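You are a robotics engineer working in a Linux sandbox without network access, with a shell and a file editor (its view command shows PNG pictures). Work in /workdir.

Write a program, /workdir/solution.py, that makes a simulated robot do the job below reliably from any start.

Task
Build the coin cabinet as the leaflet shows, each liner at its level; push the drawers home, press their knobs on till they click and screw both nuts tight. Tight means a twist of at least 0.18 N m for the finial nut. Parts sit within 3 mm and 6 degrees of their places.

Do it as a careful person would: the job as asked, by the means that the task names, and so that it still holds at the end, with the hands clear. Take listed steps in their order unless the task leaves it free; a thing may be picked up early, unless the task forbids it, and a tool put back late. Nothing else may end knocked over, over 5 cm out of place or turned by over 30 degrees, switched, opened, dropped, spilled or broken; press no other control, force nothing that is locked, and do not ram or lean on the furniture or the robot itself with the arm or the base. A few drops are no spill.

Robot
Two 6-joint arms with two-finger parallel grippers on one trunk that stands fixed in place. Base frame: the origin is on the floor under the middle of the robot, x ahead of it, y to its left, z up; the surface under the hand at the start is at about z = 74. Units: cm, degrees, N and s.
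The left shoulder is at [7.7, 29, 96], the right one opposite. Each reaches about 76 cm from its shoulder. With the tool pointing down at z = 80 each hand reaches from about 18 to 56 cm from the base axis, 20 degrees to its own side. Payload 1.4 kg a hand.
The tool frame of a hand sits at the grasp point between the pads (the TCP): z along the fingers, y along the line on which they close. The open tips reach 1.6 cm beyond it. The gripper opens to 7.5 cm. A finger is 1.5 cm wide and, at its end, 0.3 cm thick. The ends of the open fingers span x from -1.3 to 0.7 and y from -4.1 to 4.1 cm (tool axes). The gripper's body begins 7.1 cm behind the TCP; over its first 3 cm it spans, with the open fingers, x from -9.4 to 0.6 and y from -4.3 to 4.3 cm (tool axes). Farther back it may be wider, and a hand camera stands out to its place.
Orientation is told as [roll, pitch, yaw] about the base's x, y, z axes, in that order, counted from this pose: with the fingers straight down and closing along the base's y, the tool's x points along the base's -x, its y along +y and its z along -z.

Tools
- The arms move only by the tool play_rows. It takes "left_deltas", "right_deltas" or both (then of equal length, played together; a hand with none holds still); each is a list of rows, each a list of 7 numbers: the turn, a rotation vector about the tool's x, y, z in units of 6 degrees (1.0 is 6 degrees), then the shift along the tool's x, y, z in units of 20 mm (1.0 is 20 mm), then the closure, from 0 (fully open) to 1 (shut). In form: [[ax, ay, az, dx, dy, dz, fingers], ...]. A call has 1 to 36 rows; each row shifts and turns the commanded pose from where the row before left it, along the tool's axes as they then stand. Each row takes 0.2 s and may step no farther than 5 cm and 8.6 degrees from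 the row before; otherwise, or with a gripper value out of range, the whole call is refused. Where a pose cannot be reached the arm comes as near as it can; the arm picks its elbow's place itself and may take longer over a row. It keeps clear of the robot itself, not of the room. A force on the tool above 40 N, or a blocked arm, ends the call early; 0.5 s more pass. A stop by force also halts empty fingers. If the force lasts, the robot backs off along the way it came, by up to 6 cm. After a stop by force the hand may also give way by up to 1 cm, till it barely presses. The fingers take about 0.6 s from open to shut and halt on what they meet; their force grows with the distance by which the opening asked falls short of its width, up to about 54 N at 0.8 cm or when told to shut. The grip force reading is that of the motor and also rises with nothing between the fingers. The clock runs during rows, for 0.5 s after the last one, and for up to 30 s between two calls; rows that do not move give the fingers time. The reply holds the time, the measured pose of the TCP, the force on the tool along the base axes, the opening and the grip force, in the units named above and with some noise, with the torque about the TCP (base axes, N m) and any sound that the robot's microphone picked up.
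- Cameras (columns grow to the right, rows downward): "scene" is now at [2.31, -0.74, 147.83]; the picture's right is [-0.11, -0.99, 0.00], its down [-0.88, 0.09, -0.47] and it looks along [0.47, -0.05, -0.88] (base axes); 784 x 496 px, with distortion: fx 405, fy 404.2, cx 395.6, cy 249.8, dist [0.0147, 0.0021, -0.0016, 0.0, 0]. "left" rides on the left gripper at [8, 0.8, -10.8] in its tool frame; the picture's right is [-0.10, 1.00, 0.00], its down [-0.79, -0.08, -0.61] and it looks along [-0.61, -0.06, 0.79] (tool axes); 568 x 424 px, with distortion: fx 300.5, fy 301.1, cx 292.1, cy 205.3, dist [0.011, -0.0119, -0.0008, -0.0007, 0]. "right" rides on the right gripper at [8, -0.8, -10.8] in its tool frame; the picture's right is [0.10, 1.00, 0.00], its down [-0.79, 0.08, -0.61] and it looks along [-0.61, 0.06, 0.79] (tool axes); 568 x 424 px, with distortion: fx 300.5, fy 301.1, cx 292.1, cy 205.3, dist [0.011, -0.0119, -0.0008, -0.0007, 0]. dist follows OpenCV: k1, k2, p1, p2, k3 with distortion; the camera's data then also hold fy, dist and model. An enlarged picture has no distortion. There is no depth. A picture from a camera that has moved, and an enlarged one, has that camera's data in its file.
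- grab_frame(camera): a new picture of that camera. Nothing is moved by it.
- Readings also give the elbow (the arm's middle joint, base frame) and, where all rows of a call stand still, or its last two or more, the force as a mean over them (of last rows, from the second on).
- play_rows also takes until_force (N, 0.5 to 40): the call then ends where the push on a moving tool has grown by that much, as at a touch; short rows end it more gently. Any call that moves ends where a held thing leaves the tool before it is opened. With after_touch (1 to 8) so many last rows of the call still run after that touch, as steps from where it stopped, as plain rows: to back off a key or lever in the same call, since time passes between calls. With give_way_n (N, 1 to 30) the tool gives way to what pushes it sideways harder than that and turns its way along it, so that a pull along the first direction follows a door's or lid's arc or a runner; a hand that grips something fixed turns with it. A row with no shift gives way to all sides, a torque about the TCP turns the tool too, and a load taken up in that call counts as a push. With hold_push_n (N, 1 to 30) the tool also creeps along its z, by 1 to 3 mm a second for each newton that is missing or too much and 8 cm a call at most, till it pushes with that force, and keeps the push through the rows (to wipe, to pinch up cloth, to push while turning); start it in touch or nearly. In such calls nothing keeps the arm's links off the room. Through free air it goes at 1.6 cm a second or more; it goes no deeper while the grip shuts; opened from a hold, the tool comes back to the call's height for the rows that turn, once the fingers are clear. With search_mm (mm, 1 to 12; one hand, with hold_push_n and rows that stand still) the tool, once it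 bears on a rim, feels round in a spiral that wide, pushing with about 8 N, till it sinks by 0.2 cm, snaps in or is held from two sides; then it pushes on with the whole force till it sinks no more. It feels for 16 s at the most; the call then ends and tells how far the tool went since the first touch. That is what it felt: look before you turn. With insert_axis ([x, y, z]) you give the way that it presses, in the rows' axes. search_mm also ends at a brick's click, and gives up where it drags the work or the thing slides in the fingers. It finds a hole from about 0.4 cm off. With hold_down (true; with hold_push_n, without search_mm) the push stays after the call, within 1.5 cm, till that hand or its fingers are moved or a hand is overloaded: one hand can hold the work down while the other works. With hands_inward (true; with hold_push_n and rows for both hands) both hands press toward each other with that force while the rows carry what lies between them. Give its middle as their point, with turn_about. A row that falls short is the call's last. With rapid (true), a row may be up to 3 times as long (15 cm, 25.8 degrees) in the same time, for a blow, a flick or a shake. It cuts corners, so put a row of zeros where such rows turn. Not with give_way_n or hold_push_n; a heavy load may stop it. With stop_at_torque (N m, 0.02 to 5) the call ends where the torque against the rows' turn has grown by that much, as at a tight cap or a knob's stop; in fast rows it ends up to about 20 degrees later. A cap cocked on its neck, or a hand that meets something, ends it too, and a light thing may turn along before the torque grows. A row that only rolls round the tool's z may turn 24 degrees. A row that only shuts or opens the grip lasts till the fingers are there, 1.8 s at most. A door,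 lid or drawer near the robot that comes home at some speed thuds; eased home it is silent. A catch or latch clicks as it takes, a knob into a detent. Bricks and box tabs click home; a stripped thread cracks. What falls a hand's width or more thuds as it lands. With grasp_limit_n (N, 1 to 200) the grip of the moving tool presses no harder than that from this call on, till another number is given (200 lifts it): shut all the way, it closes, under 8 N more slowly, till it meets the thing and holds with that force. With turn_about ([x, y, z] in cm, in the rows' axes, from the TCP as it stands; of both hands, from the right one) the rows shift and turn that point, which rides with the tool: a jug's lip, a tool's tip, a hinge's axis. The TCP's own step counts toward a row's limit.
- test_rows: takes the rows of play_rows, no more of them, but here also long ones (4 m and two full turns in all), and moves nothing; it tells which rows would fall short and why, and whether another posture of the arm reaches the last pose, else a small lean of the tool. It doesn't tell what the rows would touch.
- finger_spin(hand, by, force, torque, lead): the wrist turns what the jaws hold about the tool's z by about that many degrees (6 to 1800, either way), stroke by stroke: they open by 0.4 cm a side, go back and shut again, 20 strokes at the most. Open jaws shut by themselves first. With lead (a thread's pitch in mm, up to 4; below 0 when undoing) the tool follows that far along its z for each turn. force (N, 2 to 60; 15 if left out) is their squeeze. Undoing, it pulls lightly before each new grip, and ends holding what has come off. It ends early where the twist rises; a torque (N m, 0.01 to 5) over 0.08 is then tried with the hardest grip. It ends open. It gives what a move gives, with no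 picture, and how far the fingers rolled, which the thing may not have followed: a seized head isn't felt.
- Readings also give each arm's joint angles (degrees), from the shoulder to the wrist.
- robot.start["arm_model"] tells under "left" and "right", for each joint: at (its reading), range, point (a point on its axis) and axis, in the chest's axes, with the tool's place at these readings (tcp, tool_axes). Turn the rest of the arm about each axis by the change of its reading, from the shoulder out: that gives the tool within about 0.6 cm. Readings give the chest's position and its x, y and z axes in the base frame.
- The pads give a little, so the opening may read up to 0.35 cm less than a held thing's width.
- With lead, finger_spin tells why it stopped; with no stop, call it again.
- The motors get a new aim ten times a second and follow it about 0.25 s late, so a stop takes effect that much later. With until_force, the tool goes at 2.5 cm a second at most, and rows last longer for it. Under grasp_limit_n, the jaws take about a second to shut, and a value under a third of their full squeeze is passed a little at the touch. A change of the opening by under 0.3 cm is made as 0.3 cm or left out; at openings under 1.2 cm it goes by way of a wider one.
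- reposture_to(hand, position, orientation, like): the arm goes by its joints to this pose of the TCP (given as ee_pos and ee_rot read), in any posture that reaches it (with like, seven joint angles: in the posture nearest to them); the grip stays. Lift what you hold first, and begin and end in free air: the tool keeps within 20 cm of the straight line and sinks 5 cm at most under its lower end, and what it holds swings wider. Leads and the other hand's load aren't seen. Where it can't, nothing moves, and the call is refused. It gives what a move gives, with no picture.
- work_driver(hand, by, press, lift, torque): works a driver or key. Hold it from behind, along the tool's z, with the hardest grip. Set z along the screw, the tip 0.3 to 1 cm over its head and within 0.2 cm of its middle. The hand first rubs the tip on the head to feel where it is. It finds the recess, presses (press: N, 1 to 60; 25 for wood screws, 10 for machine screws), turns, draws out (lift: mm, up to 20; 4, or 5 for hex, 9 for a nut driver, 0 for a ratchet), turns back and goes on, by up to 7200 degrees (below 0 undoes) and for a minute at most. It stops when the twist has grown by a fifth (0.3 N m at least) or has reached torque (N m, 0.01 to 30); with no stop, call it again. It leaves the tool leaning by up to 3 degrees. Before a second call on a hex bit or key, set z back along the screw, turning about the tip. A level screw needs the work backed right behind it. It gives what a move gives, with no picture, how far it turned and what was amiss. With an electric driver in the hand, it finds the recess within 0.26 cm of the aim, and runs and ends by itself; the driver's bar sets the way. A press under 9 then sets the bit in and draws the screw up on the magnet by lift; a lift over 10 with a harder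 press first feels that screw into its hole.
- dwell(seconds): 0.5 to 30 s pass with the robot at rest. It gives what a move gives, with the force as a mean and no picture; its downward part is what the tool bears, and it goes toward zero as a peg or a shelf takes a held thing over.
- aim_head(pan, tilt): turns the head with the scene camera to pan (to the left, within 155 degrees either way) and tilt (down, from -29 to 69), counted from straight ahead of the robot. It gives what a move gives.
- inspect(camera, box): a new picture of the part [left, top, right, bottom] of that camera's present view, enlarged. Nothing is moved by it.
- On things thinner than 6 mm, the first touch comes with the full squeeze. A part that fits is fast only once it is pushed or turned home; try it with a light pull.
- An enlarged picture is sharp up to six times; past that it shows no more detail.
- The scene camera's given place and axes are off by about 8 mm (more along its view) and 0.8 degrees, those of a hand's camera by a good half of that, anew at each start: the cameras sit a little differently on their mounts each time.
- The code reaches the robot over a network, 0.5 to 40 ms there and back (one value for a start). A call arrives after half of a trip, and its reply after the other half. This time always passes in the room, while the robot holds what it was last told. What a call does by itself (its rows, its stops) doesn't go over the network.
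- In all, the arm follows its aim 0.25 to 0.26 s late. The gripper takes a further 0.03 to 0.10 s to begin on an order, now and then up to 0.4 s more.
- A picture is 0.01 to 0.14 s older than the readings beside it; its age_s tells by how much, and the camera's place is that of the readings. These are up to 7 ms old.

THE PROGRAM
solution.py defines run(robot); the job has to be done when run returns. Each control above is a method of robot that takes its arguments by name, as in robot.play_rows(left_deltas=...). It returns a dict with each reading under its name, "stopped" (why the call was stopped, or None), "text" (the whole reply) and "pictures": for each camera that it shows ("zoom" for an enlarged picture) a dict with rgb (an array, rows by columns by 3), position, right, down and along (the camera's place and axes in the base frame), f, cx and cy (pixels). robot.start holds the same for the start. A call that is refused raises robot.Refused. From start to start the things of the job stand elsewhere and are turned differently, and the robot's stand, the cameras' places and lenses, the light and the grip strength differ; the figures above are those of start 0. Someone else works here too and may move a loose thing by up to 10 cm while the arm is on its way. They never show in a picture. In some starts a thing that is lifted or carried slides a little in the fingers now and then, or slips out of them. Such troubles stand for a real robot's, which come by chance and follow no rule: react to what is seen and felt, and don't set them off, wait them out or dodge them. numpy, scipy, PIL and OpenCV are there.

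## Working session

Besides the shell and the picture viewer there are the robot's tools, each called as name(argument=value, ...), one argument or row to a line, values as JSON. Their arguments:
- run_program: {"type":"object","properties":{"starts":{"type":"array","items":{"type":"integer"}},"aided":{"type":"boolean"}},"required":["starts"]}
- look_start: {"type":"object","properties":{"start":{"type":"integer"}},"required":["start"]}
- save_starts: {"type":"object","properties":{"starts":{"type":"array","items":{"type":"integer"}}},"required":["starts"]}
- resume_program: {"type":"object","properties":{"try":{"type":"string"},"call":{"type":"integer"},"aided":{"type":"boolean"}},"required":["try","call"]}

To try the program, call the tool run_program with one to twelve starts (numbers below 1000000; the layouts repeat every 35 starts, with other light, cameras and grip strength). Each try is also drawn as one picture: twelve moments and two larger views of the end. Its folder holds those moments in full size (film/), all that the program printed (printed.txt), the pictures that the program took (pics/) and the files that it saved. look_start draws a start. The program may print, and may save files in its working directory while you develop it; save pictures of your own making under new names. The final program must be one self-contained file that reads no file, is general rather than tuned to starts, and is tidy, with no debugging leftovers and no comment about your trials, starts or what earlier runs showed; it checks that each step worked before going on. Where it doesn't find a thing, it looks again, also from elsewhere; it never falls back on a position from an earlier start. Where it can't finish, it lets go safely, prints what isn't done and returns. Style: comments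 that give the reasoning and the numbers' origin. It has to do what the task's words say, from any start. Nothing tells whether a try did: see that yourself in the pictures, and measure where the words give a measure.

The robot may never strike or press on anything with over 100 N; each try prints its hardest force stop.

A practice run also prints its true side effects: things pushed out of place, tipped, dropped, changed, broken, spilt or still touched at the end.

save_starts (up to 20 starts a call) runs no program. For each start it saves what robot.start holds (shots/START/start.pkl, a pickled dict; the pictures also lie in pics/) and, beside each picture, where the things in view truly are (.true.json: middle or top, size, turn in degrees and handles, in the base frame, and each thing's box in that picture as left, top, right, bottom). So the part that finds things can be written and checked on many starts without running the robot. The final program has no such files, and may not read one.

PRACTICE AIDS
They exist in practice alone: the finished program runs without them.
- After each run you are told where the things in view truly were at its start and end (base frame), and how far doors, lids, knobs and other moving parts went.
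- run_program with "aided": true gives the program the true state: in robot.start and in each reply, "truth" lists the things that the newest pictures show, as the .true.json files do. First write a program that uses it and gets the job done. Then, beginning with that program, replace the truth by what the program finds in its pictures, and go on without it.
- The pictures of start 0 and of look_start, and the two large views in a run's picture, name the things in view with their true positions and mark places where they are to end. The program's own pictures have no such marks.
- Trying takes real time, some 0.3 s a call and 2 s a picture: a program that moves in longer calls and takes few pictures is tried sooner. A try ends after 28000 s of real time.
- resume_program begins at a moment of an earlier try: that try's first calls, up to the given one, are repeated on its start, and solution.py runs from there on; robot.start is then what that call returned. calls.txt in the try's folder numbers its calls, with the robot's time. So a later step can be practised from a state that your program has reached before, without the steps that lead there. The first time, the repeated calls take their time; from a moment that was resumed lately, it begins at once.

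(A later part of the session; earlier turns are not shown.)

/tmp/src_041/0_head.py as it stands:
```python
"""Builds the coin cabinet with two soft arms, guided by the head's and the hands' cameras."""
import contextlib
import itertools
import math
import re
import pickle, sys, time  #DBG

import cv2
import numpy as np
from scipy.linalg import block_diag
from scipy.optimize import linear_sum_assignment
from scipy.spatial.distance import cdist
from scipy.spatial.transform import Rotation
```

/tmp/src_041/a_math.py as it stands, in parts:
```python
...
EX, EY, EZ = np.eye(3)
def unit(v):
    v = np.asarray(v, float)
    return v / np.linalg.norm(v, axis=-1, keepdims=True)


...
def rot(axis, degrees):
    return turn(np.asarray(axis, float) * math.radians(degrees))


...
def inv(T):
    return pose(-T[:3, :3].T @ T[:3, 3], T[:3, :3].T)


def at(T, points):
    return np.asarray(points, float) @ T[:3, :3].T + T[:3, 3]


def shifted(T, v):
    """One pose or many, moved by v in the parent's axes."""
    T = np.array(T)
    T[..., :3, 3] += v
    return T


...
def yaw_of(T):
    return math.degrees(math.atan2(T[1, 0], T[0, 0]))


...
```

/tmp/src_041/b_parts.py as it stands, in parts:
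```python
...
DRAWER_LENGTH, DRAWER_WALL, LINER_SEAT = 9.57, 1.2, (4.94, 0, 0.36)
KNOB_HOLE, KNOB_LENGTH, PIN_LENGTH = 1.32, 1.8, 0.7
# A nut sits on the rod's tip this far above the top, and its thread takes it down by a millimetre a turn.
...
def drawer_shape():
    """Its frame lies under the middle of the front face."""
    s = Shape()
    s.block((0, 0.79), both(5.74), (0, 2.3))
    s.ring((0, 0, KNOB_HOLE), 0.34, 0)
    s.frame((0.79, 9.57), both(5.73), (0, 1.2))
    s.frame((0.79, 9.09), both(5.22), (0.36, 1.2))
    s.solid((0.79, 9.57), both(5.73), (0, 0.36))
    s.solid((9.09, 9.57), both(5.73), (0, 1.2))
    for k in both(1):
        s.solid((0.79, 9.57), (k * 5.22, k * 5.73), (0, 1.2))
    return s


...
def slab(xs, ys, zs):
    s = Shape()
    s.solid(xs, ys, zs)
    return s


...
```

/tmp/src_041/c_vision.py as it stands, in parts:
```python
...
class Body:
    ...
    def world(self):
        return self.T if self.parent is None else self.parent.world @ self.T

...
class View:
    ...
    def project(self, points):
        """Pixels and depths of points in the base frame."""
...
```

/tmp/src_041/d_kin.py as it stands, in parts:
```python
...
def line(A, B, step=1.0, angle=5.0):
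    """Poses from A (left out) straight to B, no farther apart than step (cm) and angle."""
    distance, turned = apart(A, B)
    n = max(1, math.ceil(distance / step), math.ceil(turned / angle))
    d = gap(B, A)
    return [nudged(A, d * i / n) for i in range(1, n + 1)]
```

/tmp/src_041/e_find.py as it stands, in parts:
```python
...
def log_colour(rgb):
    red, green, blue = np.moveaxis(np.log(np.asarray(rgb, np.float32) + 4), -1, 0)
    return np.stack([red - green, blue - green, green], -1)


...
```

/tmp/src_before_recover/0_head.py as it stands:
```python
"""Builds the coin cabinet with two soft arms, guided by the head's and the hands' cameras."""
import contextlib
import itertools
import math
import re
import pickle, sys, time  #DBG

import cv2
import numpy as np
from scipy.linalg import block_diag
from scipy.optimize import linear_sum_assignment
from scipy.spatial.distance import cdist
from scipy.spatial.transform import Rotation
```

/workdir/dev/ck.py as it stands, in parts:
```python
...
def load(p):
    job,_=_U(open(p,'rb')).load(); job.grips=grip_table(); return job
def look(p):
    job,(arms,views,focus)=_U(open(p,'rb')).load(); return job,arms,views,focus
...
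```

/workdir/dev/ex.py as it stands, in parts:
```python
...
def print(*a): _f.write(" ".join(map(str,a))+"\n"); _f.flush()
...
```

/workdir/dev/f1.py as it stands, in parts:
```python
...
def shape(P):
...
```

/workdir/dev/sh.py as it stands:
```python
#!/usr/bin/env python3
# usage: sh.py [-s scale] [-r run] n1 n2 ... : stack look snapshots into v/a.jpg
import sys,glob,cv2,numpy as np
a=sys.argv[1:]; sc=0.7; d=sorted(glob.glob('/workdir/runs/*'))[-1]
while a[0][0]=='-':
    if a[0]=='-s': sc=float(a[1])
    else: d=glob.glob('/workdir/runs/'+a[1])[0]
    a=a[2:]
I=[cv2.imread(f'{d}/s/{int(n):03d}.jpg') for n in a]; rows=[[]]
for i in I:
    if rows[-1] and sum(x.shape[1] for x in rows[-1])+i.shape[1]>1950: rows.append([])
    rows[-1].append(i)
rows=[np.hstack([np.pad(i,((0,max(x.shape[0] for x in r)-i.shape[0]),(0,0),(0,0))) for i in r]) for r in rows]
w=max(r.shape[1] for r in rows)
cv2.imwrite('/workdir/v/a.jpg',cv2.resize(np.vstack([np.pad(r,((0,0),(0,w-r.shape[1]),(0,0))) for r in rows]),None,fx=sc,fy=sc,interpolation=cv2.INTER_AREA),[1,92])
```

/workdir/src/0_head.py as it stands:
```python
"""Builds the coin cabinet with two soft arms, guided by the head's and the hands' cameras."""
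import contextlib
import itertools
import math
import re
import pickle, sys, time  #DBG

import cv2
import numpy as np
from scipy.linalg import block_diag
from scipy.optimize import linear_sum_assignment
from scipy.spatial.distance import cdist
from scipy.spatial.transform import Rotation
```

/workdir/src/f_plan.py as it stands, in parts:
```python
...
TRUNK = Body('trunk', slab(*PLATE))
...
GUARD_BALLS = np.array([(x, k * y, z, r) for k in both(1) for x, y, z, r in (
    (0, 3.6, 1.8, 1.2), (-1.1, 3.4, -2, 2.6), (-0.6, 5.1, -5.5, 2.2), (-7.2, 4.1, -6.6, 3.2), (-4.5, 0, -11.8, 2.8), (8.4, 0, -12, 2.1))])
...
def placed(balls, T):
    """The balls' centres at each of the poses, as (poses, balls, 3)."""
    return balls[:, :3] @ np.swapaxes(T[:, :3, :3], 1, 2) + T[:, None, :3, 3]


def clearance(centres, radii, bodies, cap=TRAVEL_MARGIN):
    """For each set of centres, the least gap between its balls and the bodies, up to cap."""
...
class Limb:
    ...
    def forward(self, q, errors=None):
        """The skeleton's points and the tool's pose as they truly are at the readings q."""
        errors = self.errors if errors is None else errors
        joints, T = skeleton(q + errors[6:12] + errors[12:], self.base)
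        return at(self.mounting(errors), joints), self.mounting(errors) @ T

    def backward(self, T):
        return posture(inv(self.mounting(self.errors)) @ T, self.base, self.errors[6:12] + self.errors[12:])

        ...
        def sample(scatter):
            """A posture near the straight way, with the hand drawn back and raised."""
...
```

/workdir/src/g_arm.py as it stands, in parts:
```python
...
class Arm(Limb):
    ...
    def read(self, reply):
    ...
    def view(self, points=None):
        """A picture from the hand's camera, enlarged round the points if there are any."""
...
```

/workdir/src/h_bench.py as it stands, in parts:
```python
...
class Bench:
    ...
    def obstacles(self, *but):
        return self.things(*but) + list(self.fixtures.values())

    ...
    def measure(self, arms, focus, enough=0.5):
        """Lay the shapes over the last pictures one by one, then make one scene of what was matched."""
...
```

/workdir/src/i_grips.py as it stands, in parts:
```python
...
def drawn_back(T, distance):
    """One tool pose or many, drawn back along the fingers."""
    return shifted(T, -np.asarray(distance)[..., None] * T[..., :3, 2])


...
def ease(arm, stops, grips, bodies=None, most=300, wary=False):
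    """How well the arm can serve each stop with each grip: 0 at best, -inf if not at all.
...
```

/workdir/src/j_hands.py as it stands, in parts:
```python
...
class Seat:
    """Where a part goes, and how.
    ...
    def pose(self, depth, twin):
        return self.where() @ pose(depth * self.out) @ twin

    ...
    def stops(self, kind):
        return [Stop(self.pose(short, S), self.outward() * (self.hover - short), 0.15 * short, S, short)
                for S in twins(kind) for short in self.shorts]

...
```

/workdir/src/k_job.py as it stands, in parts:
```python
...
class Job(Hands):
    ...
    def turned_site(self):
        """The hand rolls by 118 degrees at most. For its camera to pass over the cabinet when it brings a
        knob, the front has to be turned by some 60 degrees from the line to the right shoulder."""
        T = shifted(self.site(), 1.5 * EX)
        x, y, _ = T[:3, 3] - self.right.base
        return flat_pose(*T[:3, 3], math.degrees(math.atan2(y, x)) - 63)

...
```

```bash
cd /workdir; dev/pa <<'E'
@@ h_
<<<<
        if unit(eye - point[0]) @ part.world[:3, 0] > -0.12 or
====
        if unit(eye - point[0]) @ part.world[:3, 0] > -0.2 or
>>>>
<<<<
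        spots = view.project(at(part.world, plate + np.linspace(-1.8, 1.8, 19)[:, None] * EY))[0]
        # Mahogany is much redder than it is green; brass is not.
        return np.median(log_colour(view.sample(view.rgb, spots))[..., 0]) < 0.52
====
        across = np.linspace(-7, 7, 57)
        blue = log_colour(view.sample(view.rgb, view.project(at(part.world, plate + across[:, None] * EY))[0]))[:, 1]
        # Brass is about 0.55 less blue than the mahogany on both sides of it.
        return np.median(blue[np.abs(across) > 3]) - np.median(blue[np.abs(across) < 1.9]) > 0.2
>>>>
E
cat >> dev/ck.py <<'E'
def why(J,a,stops,G,bodies,N=6):
    s0=ease(a,stops,G); s1=ease(a,stops,G,bodies); print(a.name,'joints ok',np.isfinite(s0).sum(),'%.1f'%s0.max(),'room ok',np.isfinite(s1).sum(),'%.1f'%s1.max()); out=[]
    for i,j in np.array(np.unravel_index(np.argsort(-s0.ravel())[:150],s0.shape)).T:
        if np.isfinite(s0[i,j]):
            T=stops[i].T@G[j].T; Ts=[drawn_back(T,G[j].back*k) for k in (0,.5,1)]+[shifted(T,stops[i].out*k) for k in (.5,1)]; q=a.backward(np.array(Ts))[0]
            out.append((a.room(q,bodies,G[j].width+.8,wary=False).min(),i,j,q,T))
    for room,i,j,q,T in sorted(out,key=lambda e:-e[0])[:N]:
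        tr=clearance(placed(GUARD_BALLS,a.forward(q)[1]),GUARD_BALLS[:,3],[TRUNK]).min()
        k=TRUNK.shape; TRUNK.shape=slab((0,1),(0,1),(0,1))
        r={b.name:round(float(a.room(q,[b],G[j].width+.8,wary=False).min()),2) for b in bodies}; TRUNK.shape=k
        print('  ',round(s0[i,j],1),'g%d'%j,'z',T[:3,2],'x',T[:3,0],'trunk %.2f'%tr,q[0].round(),{k:v for k,v in r.items() if v<0.2})
def kseat(J,i):
    d=J.drawers[i]; return Seat(lambda: d.world @ pose((0, 0, KNOB_HOLE), rot(EY, -90)),{}, (PIN_LENGTH,), air=0.6)
E
cat > dev/t5.py <<'E'
exec(open('/workdir/dev/ck.py').read())
for s in (6,4):
    J=load(f'runs/042_start{s}/ck_knob_1.pkl'); print(J.plinth.T[:3,3],yaw_of(J.plinth.T),J.turned_site()[:3,3],yaw_of(J.turned_site()),J.drawers[0].T[:3,3])
    for a in J.arms: a.taboos=[]; why(J,a,kseat(J,0).stops('knob'),J.grips['knob'],J.obstacles(),5)
E
python3 dev/t5.py
```

```text
FAILED 0 0 /workdir/src/h_bench.py         if unit(eye - point[0]) @ part.world[:3, 0] > -0.12 or
[40.94  9.7  74.  ] -12.046990266803814 [41.5   9.81 74.  ] -14.722205612764654 [-5.46 -0.02  1.75]
left joints ok 81 -0.0 room ok 0 -inf
   -0.5 g10 z [ 0.59 -0.64 -0.49] x [-0.79 -0.34 -0.5 ] trunk -0.30 [-18.  36. 160. -75. -25. -37.] {'plinth': 0.14, 'left side': -0.8, 'drawer 4': -0.89, 'plate': -0.96}
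   -0.4 g10 z [ 0.62 -0.5  -0.61] x [-0.76 -0.2  -0.62] trunk -0.56 [-26.  24. 160. -57.  -9. -29.] {'left side': -0.77, 'drawer 3': -0.01, 'drawer 4': -0.68, 'plate': -1.23}
   -0.0 g12 z [ 0.63 -0.14 -0.76] x [-0.74  0.16 -0.65] trunk -0.58 [-42.  17. 145. -21.  19. -21.] {'orange liner': 0.08, 'drawer 3': -0.05, 'drawer 4': -1.43, 'plate': -1.26}
   -0.1 g16 z [ 0.23 -0.95 -0.23] x [-0.97 -0.21 -0.12] trunk 1.30 [ -5.  55. 140. -68. -67. -45.] {'left tray': -0.29, 'green liner': -0.27, 'red liner': -0.03, 'plinth': -0.42, 'left side': -1.49, 'drawer 1': -0.97, 'drawer 2': -1.17, 'drawer 3': -0.56}
   -0.0 g14 z [ 0.57 -0.13 -0.81] x [-0.8   0.17 -0.58] trunk 0.12 [-41.  17. 141. -12.  16. -21.] {'orange liner': -0.34, 'drawer 1': 0.18, 'drawer 2': -0.05, 'drawer 3': -0.51, 'drawer 4': -1.49, 'plate': -0.59}
right joints ok 103 -0.0 room ok 0 -inf
   -0.1 g1 z [ 0.4   0.61 -0.68] x [ 0.9  -0.38  0.19] trunk 1.30 [  59.   42.  123.  -29.   -2. -102.] {'plinth': -0.07}
   -0.6 g3 z [ 0.06  0.25 -0.97] x [ 0.98 -0.21  0.01] trunk 1.30 [  57.   47.   87.   35.    5. -109.] {'plinth': 0.18, 'right side': -0.06, 'drawer 3': 0.04, 'drawer 4': -0.14}
   -0.4 g3 z [ 0.01 -0.   -1.  ] x [ 0.98 -0.21  0.01] trunk 1.30 [  59.   60.   59.   63.    0. -108.] {'drawer 4': -0.14}
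   -0.2 g3 z [ 0.19  0.84 -0.5 ] x [ 0.98 -0.21  0.01] trunk 1.30 [  51.   47.  129.  -51.   23. -103.] {'plinth': -0.28, 'right side': -0.08, 'drawer 3': 0.04, 'drawer 4': -0.11}
   -0.2 g1 z [ 0.31  0.18 -0.93] x [ 0.93 -0.27  0.26] trunk 1.30 [  62.   46.   93.   25.  -10. -104.] {'mast': -0.32}
[41.01 14.49 74.  ] -9.054426681642592 [41.5 14.1 74. ] -11.834708311205903 [-5.44  0.01  1.74]
left joints ok 82 -0.0 room ok 0 -inf
   -0.8 g10 z [ 0.62 -0.61 -0.5 ] x [-0.78 -0.38 -0.5 ] trunk -0.65 [ -7.  36. 164. -75. -32. -33.] {'orange liner': 0.16, 'plinth': 0.13, 'left side': -0.87, 'drawer 4': -0.9, 'plate': -1.27}
   -0.7 g17 z [ 0.56  0.8  -0.24] x [ 0.83 -0.55  0.11] trunk 1.30 [-62.  65. 101.  73.  59. 111.] {'plinth': -0.25, 'table': -1.26, 'plate': -1.33}
   -0.9 g10 z [ 0.64 -0.46 -0.61] x [-0.75 -0.24 -0.61] trunk -0.83 [-16.  23. 164. -59. -16. -26.] {'left side': -0.82, 'drawer 3': -0.07, 'drawer 4': -0.69, 'plate': -1.46}
   -0.3 g16 z [ 0.28 -0.93 -0.23] x [-0.96 -0.26 -0.11] trunk 1.30 [  6.  52. 141. -54. -73. -33.] {'left tray': 0.16, 'green liner': -0.29, 'red liner': -0.04, 'plinth': -0.43, 'left side': -1.49, 'drawer 1': -0.97, 'drawer 2': -1.17, 'drawer 3': -0.54}
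   -0.0 g12 z [ 0.64 -0.11 -0.76] x [-0.75  0.12 -0.65] trunk -0.69 [-34.  13. 152. -23.  16. -19.] {'orange liner': -0.01, 'drawer 3': -0.17, 'drawer 4': -1.49, 'plate': -1.33}
right joints ok 92 -0.0 room ok 1 -1.1
   -0.5 g1 z [ 0.3   0.2  -0.93] x [ 0.94 -0.22  0.25] trunk 1.30 [  67.   52.   82.   26.  -12. -109.] {}
   -0.5 g1 z [ 0.26 -0.04 -0.96] x [ 0.95 -0.15  0.26] trunk 1.30 [  68.   65.   53.   56.  -16. -109.] {'mast': 0.03}
   -0.3 g1 z [ 0.37  0.63 -0.68] x [ 0.92 -0.33  0.19] trunk 1.30 [  64.   45.  115.  -29.   -4. -107.] {'plinth': -0.07}
   -1.3 g3 z [ 0. -0. -1.] x [ 0.99 -0.16  0.  ] trunk 1.30 [  64.   70.   39.   69.   -1. -113.] {'drawer 4': -0.15}
   -1.4 g3 z [ 0.05  0.25 -0.97] x [ 0.99 -0.16  0.  ] trunk 1.30 [  62.   53.   76.   36.    4. -114.] {'right side': -0.16, 'drawer 3': -0.03, 'drawer 4': -0.15}
```

```bash
cd /workdir; grep -n "unit(eye - point" src/h_bench.py | cut -c1-120; W=150 dev/l 042_start3 880 935 | grep -v "press [0-9]* " ; A=1 W=150 dev/l 042_start3 915 933
```

```text
243:        if unit(eye - point[0]) @ part.world[:3, 0] > -0.2 or hidden(point, eye, self.things(part))[0] or not view.s
880  look #88 c892 True [0.8, 0.86, 0.88] right [-0.03 0.09 -0.04 0.09 -0.08 0.24] 
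882  placed knob 3 True off 0.55 [-0.18 0.06 -0.5 0.87 -1.4 0.32]
883 TAKE knob 3 right score -1.1 tcp [1.08 0. 1.63] z [-0.91 0. -0.42] x [ 0.42 0. -0.91] to [35.71 -0.02 76.99] 66
885  look #89 c897 True [0.95] right [ 0.06 -0.08 -0.02 -0.16 -0.06 -0.21] 
887  at grip, miss [-0.09 -0.03 -0.05 -0.21 0.3 -0.02] opening 3.60
889 PUT knob 3 right [35.73 0.03 77. ] 0
891  watch left from [-0.09 29.33 5.92] sine 0.98 [(0.07), (0.62), (0.42)]
893  look #90 c916 True [0.79, 0.7, 0.74] right [-0.04 -0.08 -0.15 -0.34 -0.1 -0.1 ] left [ 0.16 -0.05 -0.24 0.24 -0.76 -0.27] 
897   line up: miss 0.69 [-0.63 0.07 0. 1.12 3.04 -0.87]
898  look #91 c922 True [0.79, 0.77, 0.79] right [ 0.06 0.09 -0.01 0.45 -0.11 -0.22] left [-0.01 -0.03 -0.02 -0.13 -0.12 -0.04] 
902   line up: miss 0.09 [-0.01 0.03 -0.06 0.64 1.29 -0.08]
915  look #92 c939 True [0.74, 0.52, 0.76] right [-0.12 0.2 -0.02 0.09 0.21 0.46] left [ 0.09 -0.02 -0.01 -0.04 -0.06 0.12] 
919   pin: depth 0.41 astray 0.61
928  look #93 c955 False [0.4, 0.4, 0.38] right [ 0.2 -0.09 -0.08 -0.02 -0.1 -0.12] left [-0.1 -0. 0.02 0.01 0.08 -0.13] 
932  placed knob 3 False off 1.10 [ 0.52 0.22 -0.92 -0.64 -3.35 0.05]
933 TROUBLE knob 1 the knob 3 is not seen in its place 
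915  look #92 c939 True [0.74, 0.52, 0.76] right [-0.12 0.2 -0.02 0.09 0.21 0.46] left [ 0.09 -0.02 -0.01 -0.04 -0.06 0.12] 
916       plinth [ 0.16 -0.04 0. 0.01 -0.01 0.13] 0.96/102 0.94/75 0.78/143 0.70/136 0.08/7 
917       drawer 1 [ 0.03 0.03 0.03 -0.2 -0.52 -0.11] 0.92/48 0.96/49 0.77/40 0.93/121 0.00/0 
918       knob 3 [ 0.35 -0.03 -0.44 -0. 2.56 0.06] 0.67/16 0.81/46 0.29/2 0.53/16 0.00/0 | 50 80 44 88 89 78 63 52 47
919   pin: depth 0.41 astray 0.61
920   press 4 [-0.08 -0.03 0.09 -0.06 0.01 -0.08] [-3. -3.1 1.4] 
921   press 6 [ 0. -0.04 0.07 -0.15 -0.31 0.06] [-1.2 -0.1 0.3] 
922   press 8 [ 0.08 -0. -0.02 -0.3 -0.52 0.13] [-4.9 -3. 0.2] 
923   press 10 [ 0.12 -0.02 -0.08 -0.48 -0.55 0.32] [-7.4 -1.1 0.4] 
924   press 12 [ 0.1 -0.05 -0.18 -0.67 -0.67 0.49] [-9.7 -0.9 0.1] 
925   press 14 [ 0.08 -0.02 -0.52 -1.09 -0.85 0.3 ] [-6.8 4.8 0.4] 
926   press 16 [ 0.12 -0.01 -0.94 -1.24 -1.35 0.33] [-8.6 4.5 0.5] 
927   press 18 [ 0.18 -0.04 -1.63 -1.4 -2.53 0.1 ] [-5.6 6.6 -0.8] 
928  look #93 c955 False [0.4, 0.4, 0.38] right [ 0.2 -0.09 -0.08 -0.02 -0.1 -0.12] left [-0.1 -0. 0.02 0.01 0.08 -0.13] 
929       plinth [ 0.2 -0.17 -0. -0.01 0.01 -1.13] 0.13/15 0.00/0 0.55/113 0.29/39 0.08/8 
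930       drawer 1 [-0.02 -0.06 -0.03 0.39 0.26 1.41] 0.91/48 1.00/17 0.35/19 0.68/89 0.00/0 
931       knob 3 [-0.11 -0.3 0.09 0. -0.19 -0.1 ] 0.15/3 0.00/0 0.80/8 0.67/40 0.00/0 | 45 35 54 23 42 23 82 62
932  placed knob 3 False off 1.10 [ 0.52 0.22 -0.92 -0.64 -3.35 0.05]
933 TROUBLE knob 1 the knob 3 is not seen in its place 
```

```bash
cd /workdir; dev/pa <<'E'
@@ h_
<<<<
        spots = view.project(at(part.world, plate + np.linspace(-1.8, 1.8, 19)[:, None] * EY))[0]
        # Mahogany is much redder than it is green; brass is not.
        return np.median(log_colour(view.sample(view.rgb, spots))[..., 0]) < 0.52
====
        across = np.linspace(-7, 7, 57)
        blue = log_colour(view.sample(view.rgb, view.project(at(part.world, plate + across[:, None] * EY))[0]))[:, 1]
        # Brass is about 0.55 less blue than the mahogany on both sides of it.
        return np.median(blue[np.abs(across) > 3]) - np.median(blue[np.abs(across) < 1.9]) > 0.2
>>>>
E
A=1 W=140 dev/l 042_start3 902 914; grep -n "pin: depth\|snap" runs/042_start{1,3,4,7,8,10}/dbg.txt | grep "pin:\|press" | sed 's/runs.042_start//; s/dbg.txt//; s/\[.*\]//; s/  */ /g' | cut -c1-50 | tr '\n' ';'; python3 dev/sh.py -r 042_start3 -s 0.62 91 92
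```

```text
FAILED 0 0 /workdir/src/h_bench.py         spots = view.project(at(part.world, plate + np.linspace(-1.8, 1.8, 19)[:, None] * 
902   line up: miss 0.09 [-0.01 0.03 -0.06 0.64 1.29 -0.08]
903    step 0.31 -> 1.03 astray 0.18 [-0.03 0.18 -0. 0.03 0.43 -0.03] lag [-0.4 -0.1 0.2 -0.3 -0.7 -0.3] F [-1.4 -4.6 0.6]
904    step 0.02 -> 0.97 astray 0.13 [-0.11 0.01 -0. -0.1 0.49 0.25] lag [-0.2 -0.3 0.5 -0.5 -1. -0.1] F [0. 1.4 0. ]
905    step 0.02 -> 0.90 astray 0.19 [-0.14 -0.13 -0. 0.17 -0.21 0.24] lag [-0.3 -0.3 -0. -0.1 -0.6 -0.1] F [ 0.2 -1. -1.4]
906    step 0.02 -> 0.87 astray 0.14 [-0.11 -0.08 -0. 0.11 -0.19 0.15] lag [-0.3 -0.4 -0.1 -0. -0.5 -0.1] F [-0.8 -1.8 -0.5]
907    step 0.02 -> 0.91 astray 0.07 [-0.07 0.01 -0. 0.16 -0.18 0.07] lag [-0.4 -0.5 -0.1 0. -0.4 -0.1] F [ 0.2 0.4 -1.8]
908    step 0.21 -> 0.70 astray 0.05 [-0.05 0.02 -0. -0.05 -0.15 -0.1 ] lag [-0.4 -0.5 -0. 0.1 -0.4 -0.3] F [ 0.3 0.6 -1.5]
909    step 0.21 -> 0.35 astray 0.05 [ 0.05 0.01 -0. -0.29 -0.16 -0.01] lag [-0.2 -0.6 0.3 -0.3 -0.4 -0.4] F [-0.6 0. -1.8]
910    step 0.07 -> 0.34 astray 0.06 [ 0.06 0.01 0. -0.29 -0.16 -0.01] lag [-0.3 -0.6 0.3 -0.3 -0.4 -0.5] F [-0.3 0.6 -2. ]
911    step 0.13 -> 0.31 astray 0.15 [ 0.12 0.09 0. -0.34 -0.15 -0.09] lag [-0.4 -0.7 0.6 -0.6 -0.4 -0.7] F [-1.4 -1.6 -1.5]
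912    step 0.21 -> 0.23 astray 0.18 [ 0.16 0.08 -0. -0.28 -0.06 0.01] lag [-0.6 -0.6 0.7 -0.8 -0.5 -0.8] F [-1.5 0.7 -1. ]
913    step 0.21 -> 0.18 astray 0.13 [ 0.1 0.08 -0. -0.38 0.23 0.05] lag [-0.7 -0.7 0.8 -1. -0.9 -0.9] F [-3.5 -0.1 0.2]
914    step 0.21 -> 0.17 astray 0.04 [ 0.02 0.04 -0. -0.32 0.62 0.19] lag [-0.8 -0.7 0.8 -1.2 -1.2 -0.9] F [-4.5 3.6 1.7]
1/:947: pin: depth 0.11 astray 0.11;1/:949: press 4 snap;1/:997: pin: depth -0.18 astray 0.17;1/:1046: pin: depth -0.44 astray 0.12;1/:1155: pin: depth 0.02 astray 0.20;1/:1159: press 8 snap;1/:1376: pin: depth 0.30 astray 0.29;3/:919: pin: depth 0.41 astray 0.61;3/:1048: pin: depth 0.06 astray 0.11;3/:1050: press 4 snap;3/:1096: pin: depth 0.05 astray 0.13;3/:1099: press 6 snap;3/:1172: pin: depth 0.06 astray 0.18;3/:1174: press 4 snap;4/:964: pin: depth -0.08 astray 0.21;4/:968: press 8 snap;4/:1039: pin: depth 0.07 astray 0.21;4/:1109: pin: depth 0.06 astray 0.20;4/:1111: press 4 snap;7/:903: pin: depth 0.17 astray 0.19;7/:911: press 16 snap;7/:974: pin: depth -0.39 astray 0.81;7/:977: press 6 snap;7/:1062: pin: depth 0.06 astray 0.18;7/:1065: press 6 snap;7/:1132: pin: depth 0.14 astray 0.11;7/:1139: press 14 snap;8/:901: pin: depth 0.03 astray 0.29;8/:903: press 4 snap;8/:951: pin: depth 0.03 astray 0.20;8/:953: press 4 snap;8/:997: pin: depth 0.12 astray 0.14;8/:1047: press 12 snap;8/:1088: pin: depth -0.01 astray 0.14;10/:924: pin: depth 0.06 astray 0.20;10/:928: press 8 snap;10/:990: pin: depth 0.12 astray 0.22;10/:992: press 4 snap;10/:1056: pin: depth 0.13 astray 0.16;10/:1058: press 4 snap;10/:1124: pin: depth 0.30 astray 0.10;10/:1130: press 12 snap;
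```

View /workdir/v/a.jpg

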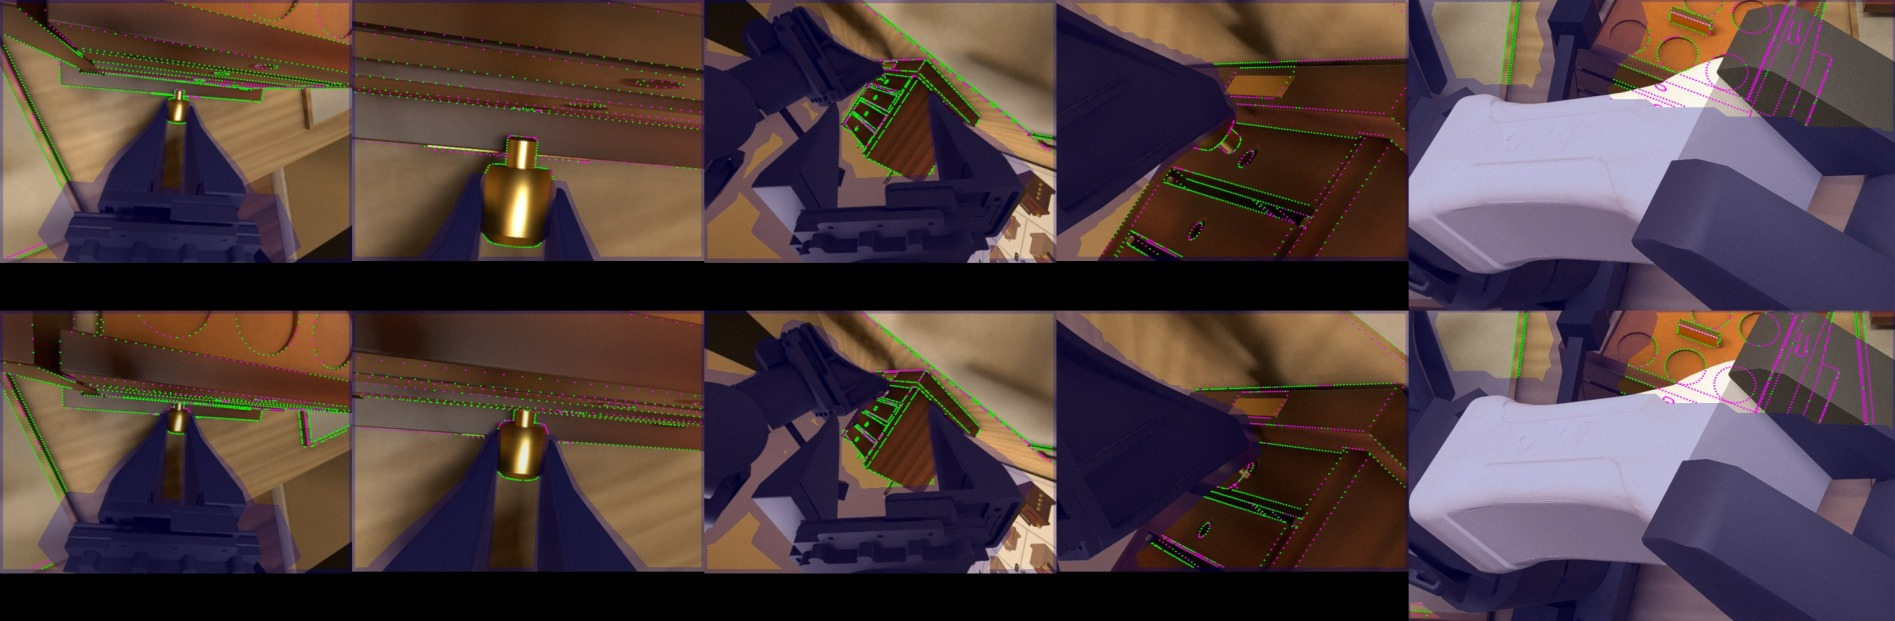

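```bash
cd /workdir; grep -c "across = np.linspace(-7" src/h_bench.py; A=1 W=140 dev/l 042_start3 893 901; python3 - <<'E'
import cv2,numpy as np
r=[]
for n in (91,92):
    a=cv2.imread(f'runs/042_start3/s/{n:03d}.jpg'); r.append(np.hstack([cv2.resize(a[130:330,568+180:568+380],None,fx=2.2,fy=2.2),cv2.resize(a[110:310,1704+200:1704+430],None,fx=2.2,fy=2.2)]))
cv2.imwrite('v/a.jpg',np.vstack(r))
E
```

```text
1
893  look #90 c916 True [0.79, 0.7, 0.74] right [-0.04 -0.08 -0.15 -0.34 -0.1 -0.1 ] left [ 0.16 -0.05 -0.24 0.24 -0.76 -0.27] 
894       plinth [-0.11 -0.09 0. 0. 0.02 0.03] 0.76/118 0.54/50 0.77/141 0.67/120 0.10/10 
895       drawer 1 [-0.03 0.09 0.02 0.06 -1.77 0.21] 1.00/131 0.98/97 0.69/54 0.93/188 0.00/0 
896       knob 3 [-0.01 -0. -0.17 0.07 -1.17 -0.17] 0.91/30 0.97/95 0.89/8 0.76/34 0.00/0 | 78 76 46 87 95 73 65 39 30
897   line up: miss 0.69 [-0.63 0.07 0. 1.12 3.04 -0.87]
898  look #91 c922 True [0.79, 0.77, 0.79] right [ 0.06 0.09 -0.01 0.45 -0.11 -0.22] left [-0.01 -0.03 -0.02 -0.13 -0.12 -0.04] 
899       plinth [-0.01 -0.04 0. 0.01 0.01 -0.15] 0.91/134 0.56/47 0.77/138 0.69/119 0.06/7 
900       drawer 1 [-0.01 0.09 0.01 0.07 -0.69 -0.01] 0.99/132 0.67/67 0.69/51 0.93/179 0.00/0 
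901       knob 3 [ 0. 0.01 -0.01 -0.07 -0.63 0.15] 0.89/25 1.00/91 0.75/9 0.77/44 0.00/0 | 53 70 56 95 90 82 64 51
```

View /workdir/v/a.jpg

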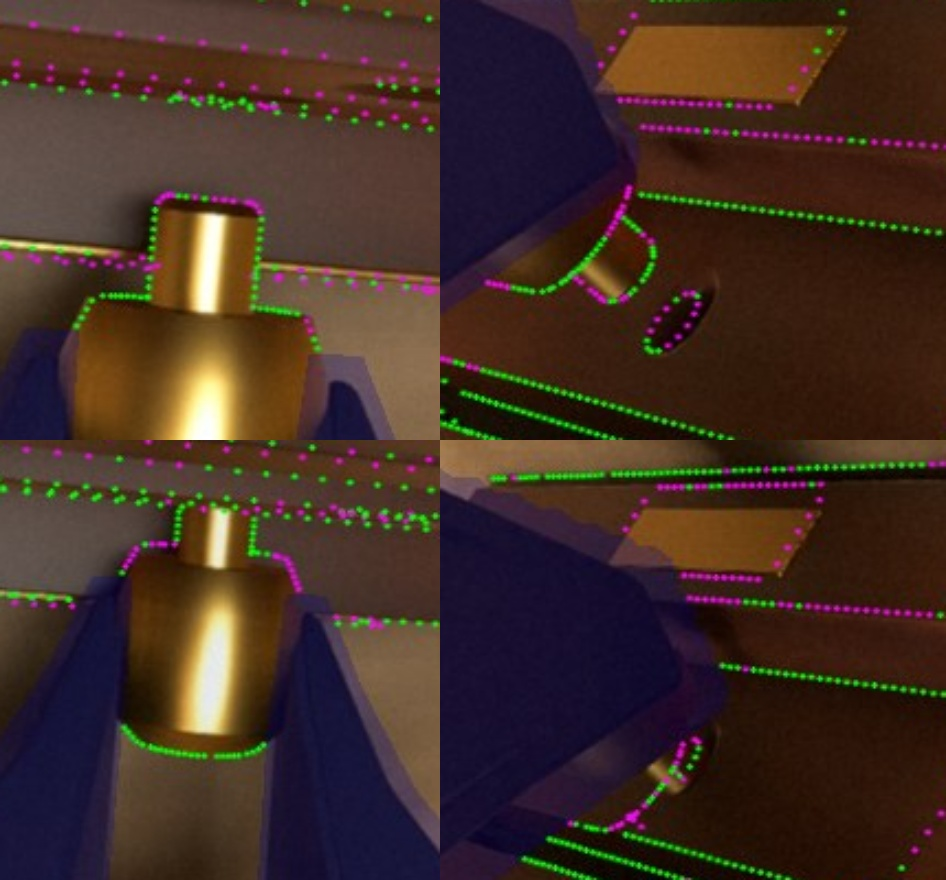

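```bash
cd /workdir; cat >> dev/ck.py <<'E'
def snaps(run,a,b):
    L=open(f'/workdir/runs/{run}/dbg.txt').read().split('=== CHECKPOINT '); import re as _re
    on=False; out=[]
    for blk in L:
        if blk.startswith(b+' call'): break
        on=on or blk.startswith(a+' call')
        if on: out+=[int(x) for x in _re.findall(r'look #(\d+)',blk)]
    return out
def redo(run,n):
    global log,snap,dump
    J,arms,views,focus=look(f'/workdir/runs/{run}/s/{n:03d}.pkl'); J.views=views; k=log; log=lambda *a:None
    J.ok=J.measure(arms,focus); log=k; return J,arms,views,focus
def rectify(v,T,ys,zs,ppc=50):
    Y,Z=np.meshgrid(np.arange(ys[1],ys[0],-1/ppc),np.arange(zs[1],zs[0],-1/ppc)); px=v.project(at(T,np.dstack([0*Y,Y,Z])))[0]
    return v.sample(v.rgb,px)[...,::-1]
E
cat > dev/t6.py <<'E'
exec(open('/workdir/dev/ck.py').read())
ims=[]
for run in ('042_start3','042_start8','042_start10','042_start7'):
    for n in snaps(run,'knob 1','top'):
        J,arms,views,focus=look(f'runs/{run}/s/{n:03d}.pkl')
        if len(arms)<2 or not arms[0].held or len(ims)>=24: continue
        d=next((b for b in focus if b.kind=='drawer'),None)
        if d is None or at(inv(d.world),arms[0].held.world[:3,3])[0]>-1.5: continue
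        J,arms,views,focus=redo(run,n); d=next(b for b in focus if b.kind=='drawer'); v=views[3]
        im=np.clip(rectify(v,d.world,(-1.2,1.2),(-0.4,2.8),65)*1.8,0,255).astype(np.uint8)
        for z in (0,2.3): cv2.line(im,(0,int((2.8-z)*65)),(20,int((2.8-z)*65)),(0,255,0))
        c=(78,int((2.8-1.32)*65))
        for a in range(0,360,45): cv2.circle(im,(int(c[0]+22*math.cos(a/57.3)),int(c[1]+22*math.sin(a/57.3))),1,(0,255,0),-1)
        e=at(inv(d.world),v.camera.world[:3,3])-(0,0,1.3); cv2.putText(im,'%s#%d %d %d %d'%(run[9:],n,*e),(2,205),0,.4,(255,255,255)); ims.append(im)
ims+=[ims[0]*0]*(-len(ims)%6)
cv2.imwrite('v/a.jpg',np.vstack([np.hstack(ims[i:i+6]) for i in range(0,len(ims),6)]),[1,92])
E
python3 dev/t6.py
```

```text
(no output)
```

View /workdir/v/a.jpg

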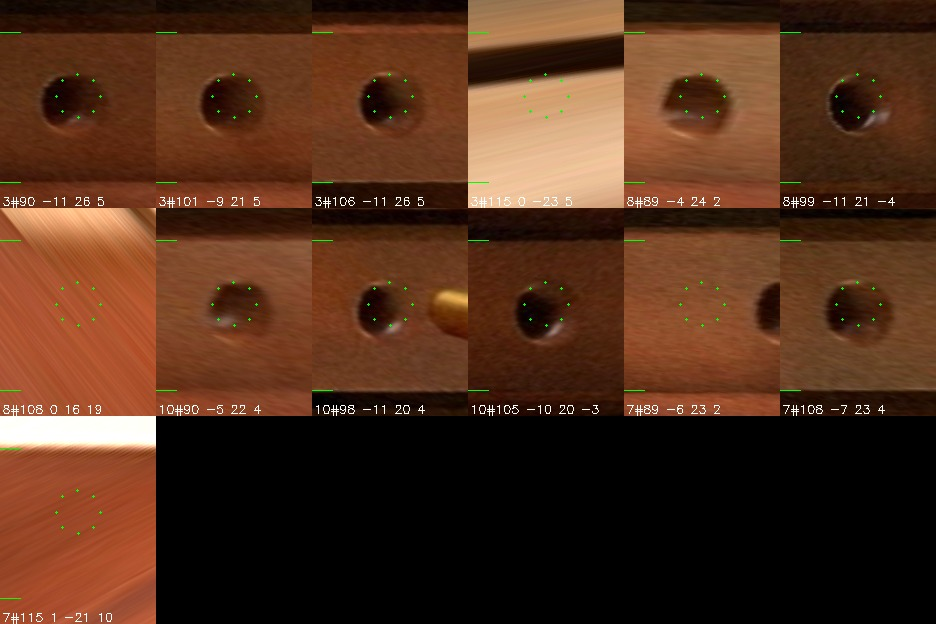

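```bash
cd /workdir; sed -i 's/KNOB_HOLE, KNOB_LENGTH, PIN_LENGTH = 1.32, 1.8, 0.7/KNOB_HOLE, KNOB_LENGTH, PIN_LENGTH = 1.2, 1.8, 0.7/; s/s.ring((0, 0, KNOB_HOLE), 0.34, 0)/s.ring((0, 0, KNOB_HOLE), 0.46, 0)/' src/b_parts.py; A=1 W=150 dev/l 042_start4 1118 1150 | grep -v "travel"; grep "brass\|spot knob" runs/042_start4/dbg.txt | head -22 | cut -c1-150
```

```text
1118 === CHECKPOINT knob 4 call 1174 real 1606 t 1440.8
1119 choose {3: (-6.787738110195658)}
1120 TAKE knob 1 right score -6.8 tcp [1.45 0. 0.55] z [-1. 0. 0.] x [ 0. -1. 0.] to [31.37 -1.33 75.7 ] 60
1123  look #123 c1180 False [0.39, 0.42, 0.31] right [-0.04 0.07 0.01 0.1 0.09 -0.31] 
1124       knob 1 [ 0.06 0.21 0.01 -0.03 0. 3.87] 0.40/18 0.12/17 0.55/43 | 80
1125 TROUBLE knob 4 the knob 1 is not where it was 
1127    spot top [53.96 -7.18 75.51] -1 0.99 695 False
1128    spot plinth [41.17 14.56 73.99] -10 0.89 2366 False
1129    spot board [ 58.19 -23.95 74.71] 0 0.97 401 False
1130    spot nut 1 [ 51.39 -26.6 74.79] 2 0.99 80 False
1131    spot nut 2 [ 53.28 -18.81 74.79] 4 0.99 87 False
1132    spot knob 1 [ 20.37 -37.9 74.89] -10 0.43 27 False
1133    spot knob 1 [ 20.55 -38.02 74.87] -3 0.56 35 False
1134   brass 20.3 -36.9 [('knob', '0.57', array([-0., -1., 0.])), ('knob', '0.57', array([0.3, 1. , 0. ])), ('knob', '0.57', array([0., 1., 0.]))]
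1135    spot knob 1 [ 20.59 -35.97 74.95] 89 0.57 35 False
1136    spot knob 1 [ 20.12 -37.76 74.94] -118 0.39 25 False
1137    spot knob 1 [ 20.26 -37.65 74.89] 96 0.47 23 False
1138    spot knob 1 [ 20.27 -36.03 74.93] 103 0.42 25 False
1139    spot knob 1 [ 20.05 -37.36 74.87] 65 0.42 24 False
1140 choose {3: (-6.928098244361564)}
1141 TAKE knob 1 right score -6.9 tcp [1.45 0. 0.55] z [-1. 0. 0.] x [ 0. 1. -0.] to [35.57 -1.57 75.7 ] 30
1143  look #124 c1203 False [0.48, 0.51, 0.42] right [ 0.02 0.05 0.04 -0.13 -0.05 -0.52] 
1144       knob 1 [ 0.06 0.13 -0.03 -0.04 0. -0.44] 0.33/15 0.30/43 0.50/51 | 98
1145 TROUBLE knob 4 the knob 1 is not where it was 
1147    spot top [53.94 -7.18 75.52] 0 0.99 696 False
1148    spot plinth [41.17 14.56 73.99] -10 0.89 2365 False
1149    spot board [ 58.19 -23.95 74.7 ] 0 0.97 398 False
1150    spot nut 1 [ 51.39 -26.6 74.79] 2 0.99 80 False
  brass 51.4 -26.3 [('nut', '0.83', array([0., 0., 1.])), ('knob', '0.71', array([-0.3,  1. ,  0. ])), ('knob', '0.70', array([-0.5,  0.9,  0. ]))]
  brass 53.3 -18.5 [('nut', '0.81', array([0., 0., 1.])), ('knob', '0.70', array([-1. , -0.3,  0. ])), ('knob', '0.70', array([1. , 0.3, 0. ]))]
  brass 20.3 -36.8 [('knob', '0.57', array([0.3, 1. , 0. ])), ('knob', '0.57', array([-0., -1.,  0.])), ('knob', '0.56', array([ 0.3, -1. ,  0. ]))]
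   spot knob 1 [ 20.03 -37.37  74.87] 81 0.66 37 False
   spot knob 1 [ 20.34 -36.09  74.91] -97 0.52 32 False
   spot knob 1 [ 20.13 -35.92  74.92] 108 0.46 28 False
   spot knob 1 [ 20.06 -37.18  74.92] 47 0.38 25 False
   spot knob 1 [ 20.25 -37.4   74.88] 88 0.56 35 False
  brass 45.0 -27.6 [('knob', '0.86', array([-0.,  0.,  1.])), ('knob', '0.77', array([-1. ,  0.3,  0. ])), ('knob', '0.77', array([-0.9,  0.5,  0. ]))
   spot knob 2 [ 44.59 -27.31  75.56] 4 0.95 38 False
  brass 39.8 -27.6 [('knob', '0.87', array([-0.,  0.,  1.])), ('knob', '0.76', array([-0.9,  0.5,  0. ])), ('knob', '0.76', array([-1. ,  0.3,  0. ]))
   spot knob 3 [ 39.43 -27.29  75.52] 3 0.95 39 False
  brass 29.2 -27.5 [('knob', '0.90', array([-0.,  0.,  1.])), ('knob', '0.77', array([ 0.9, -0.5,  0. ])), ('knob', '0.76', array([-1. ,  0.3,  0. ]))
   spot knob 4 [ 29.05 -27.24  75.45] 1 0.91 51 False
   spot knob 1 [ 20.37 -37.9   74.89] -10 0.43 27 False
   spot knob 1 [ 20.55 -38.02  74.87] -3 0.56 35 False
  brass 20.3 -36.9 [('knob', '0.57', array([-0., -1.,  0.])), ('knob', '0.57', array([0.3, 1. , 0. ])), ('knob', '0.57', array([0., 1., 0.]))]
   spot knob 1 [ 20.59 -35.97  74.95] 89 0.57 35 False
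   spot knob 1 [ 20.12 -37.76  74.94] -118 0.39 25 False
   spot knob 1 [ 20.26 -37.65  74.89] 96 0.47 23 False
   spot knob 1 [ 20.27 -36.03  74.93] 103 0.42 25 False
   spot knob 1 [ 20.05 -37.36  74.87] 65 0.42 24 False
```

```bash
cd /workdir; python3 dev/sh.py -r 042_start4 -s 0.75 123; cp v/a.jpg v/b.jpg; python3 dev/sh.py -r 042_start1 -s 0.75 $(sed -n '1165,1173p' runs/042_start1/dbg.txt | grep -o "look #[0-9]*" | cut -c7-) $(sed -n '1295,1310p' runs/042_start1/dbg.txt | grep -o "look #[0-9]*" | cut -c7- | tail -1); python3 -c "
import cv2,numpy as np
a,b=cv2.imread('v/b.jpg'),cv2.imread('v/a.jpg'); w=min(a.shape[1],b.shape[1]); cv2.imwrite('v/a.jpg',np.vstack([a[:,:w],b[:,:w]]))"; W=150 dev/l 042_start1 1040 1061; W=150 dev/l 042_start1 1163 1174;  W=150 dev/l 042_start1 1298 1311
```

```text
1042  look #108 c1075 True [0.77, 0.78, 0.76] right [-0.18 0.2 0.01 0.19 0.39 0.38] left [ 0.05 -0.05 0.01 0.01 -0.03 0.01] 
1046   pin: depth -0.44 astray 0.12
1047   press 4 [ 0.06 -0.05 -0.12 -0.27 0.4 0.08] [-6.4 5.3 2.3] 
1048   press 6 [ 0.08 -0.07 -0.21 -0.44 0.81 0.17] [-9. 4.7 1.6] 
1049   press 8 [ 0.14 -0.08 -0.28 -0.82 1.51 0.22] [-9.1 2.2 1. ] 
1050   press 10 [ 0.13 -0.1 -0.33 -1.17 2.62 0.36] [-11.5 -0.3 2.2] 
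1051   press 12 [ 0.14 -0.11 -0.39 -1.64 3.69 0.15] [-13.5 1.7 5.3] 
1052   press 14 [ 0.14 -0.13 -0.45 -1.99 4.16 0. ] [-14.9 6.4 6.8] 
1053   press 16 [ 0.16 -0.14 -0.8 -2.71 4.54 -0.07] [-13.6 3.8 6. ] 
1054   press 18 [ 0.2 -0.23 -1.53 -3.67 4.31 -0.23] [-12.5 2.1 2.7] 
1055  look #109 c1091 False [0.47, 0.42, 0.46] right [-0.22 0.12 -0.1 0.18 0.65 0.22] left [ 0.05 -0.03 -0.04 -0.14 -0.16 -0.08] 
1059  placed knob 1 False off 1.67 [-0.27 -0.31 -1.6 -3.66 2.27 0.56]
1060 TROUBLE knob 3 the knob 1 is not seen in its place 
1164  placed knob 1 True off 0.27 [-0.17 -0.12 -0.1 -0.82 4.15 0.84]
1165 push home -0.0813173222311363
1166 === CHECKPOINT knob 4 call 1213 real 1772 t 1552.4
1167 choose {3: (-1.7755411482980095)}
1168 TAKE knob 3 right score -1.8 tcp [1.02 0. 1.18] z [-0.97 0. 0.26] x [-0.26 0. -0.97] to [36.8 0.3 85.67] 142
1171  look #121 c1219 False [0.62, 0.57, 0.51] right [-0.03 0.05 -0.26 0.38 0. 0.16] 
1173 TROUBLE knob 4 the knob 3 is not where it was 
1303 choose {3: (-4.663730203072842)}
1304 TAKE knob 3 right score -4.7 tcp [1.02 0. 1.18] z [-0.97 0. 0.26] x [-0.26 0. -0.97] to [37.05 0.22 85.63] -32
1306  look #123 c1265 True [0.45, 0.5, 0.51] right [ 0.07 0.11 -0.11 0.42 -0.03 0.49] 
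1308  at grip, miss [-0.02 -0.05 0.09 -0.08 0.18 0.01] opening 2.90
1310 TROUBLE knob 4 the fingers missed the knob 3 
```

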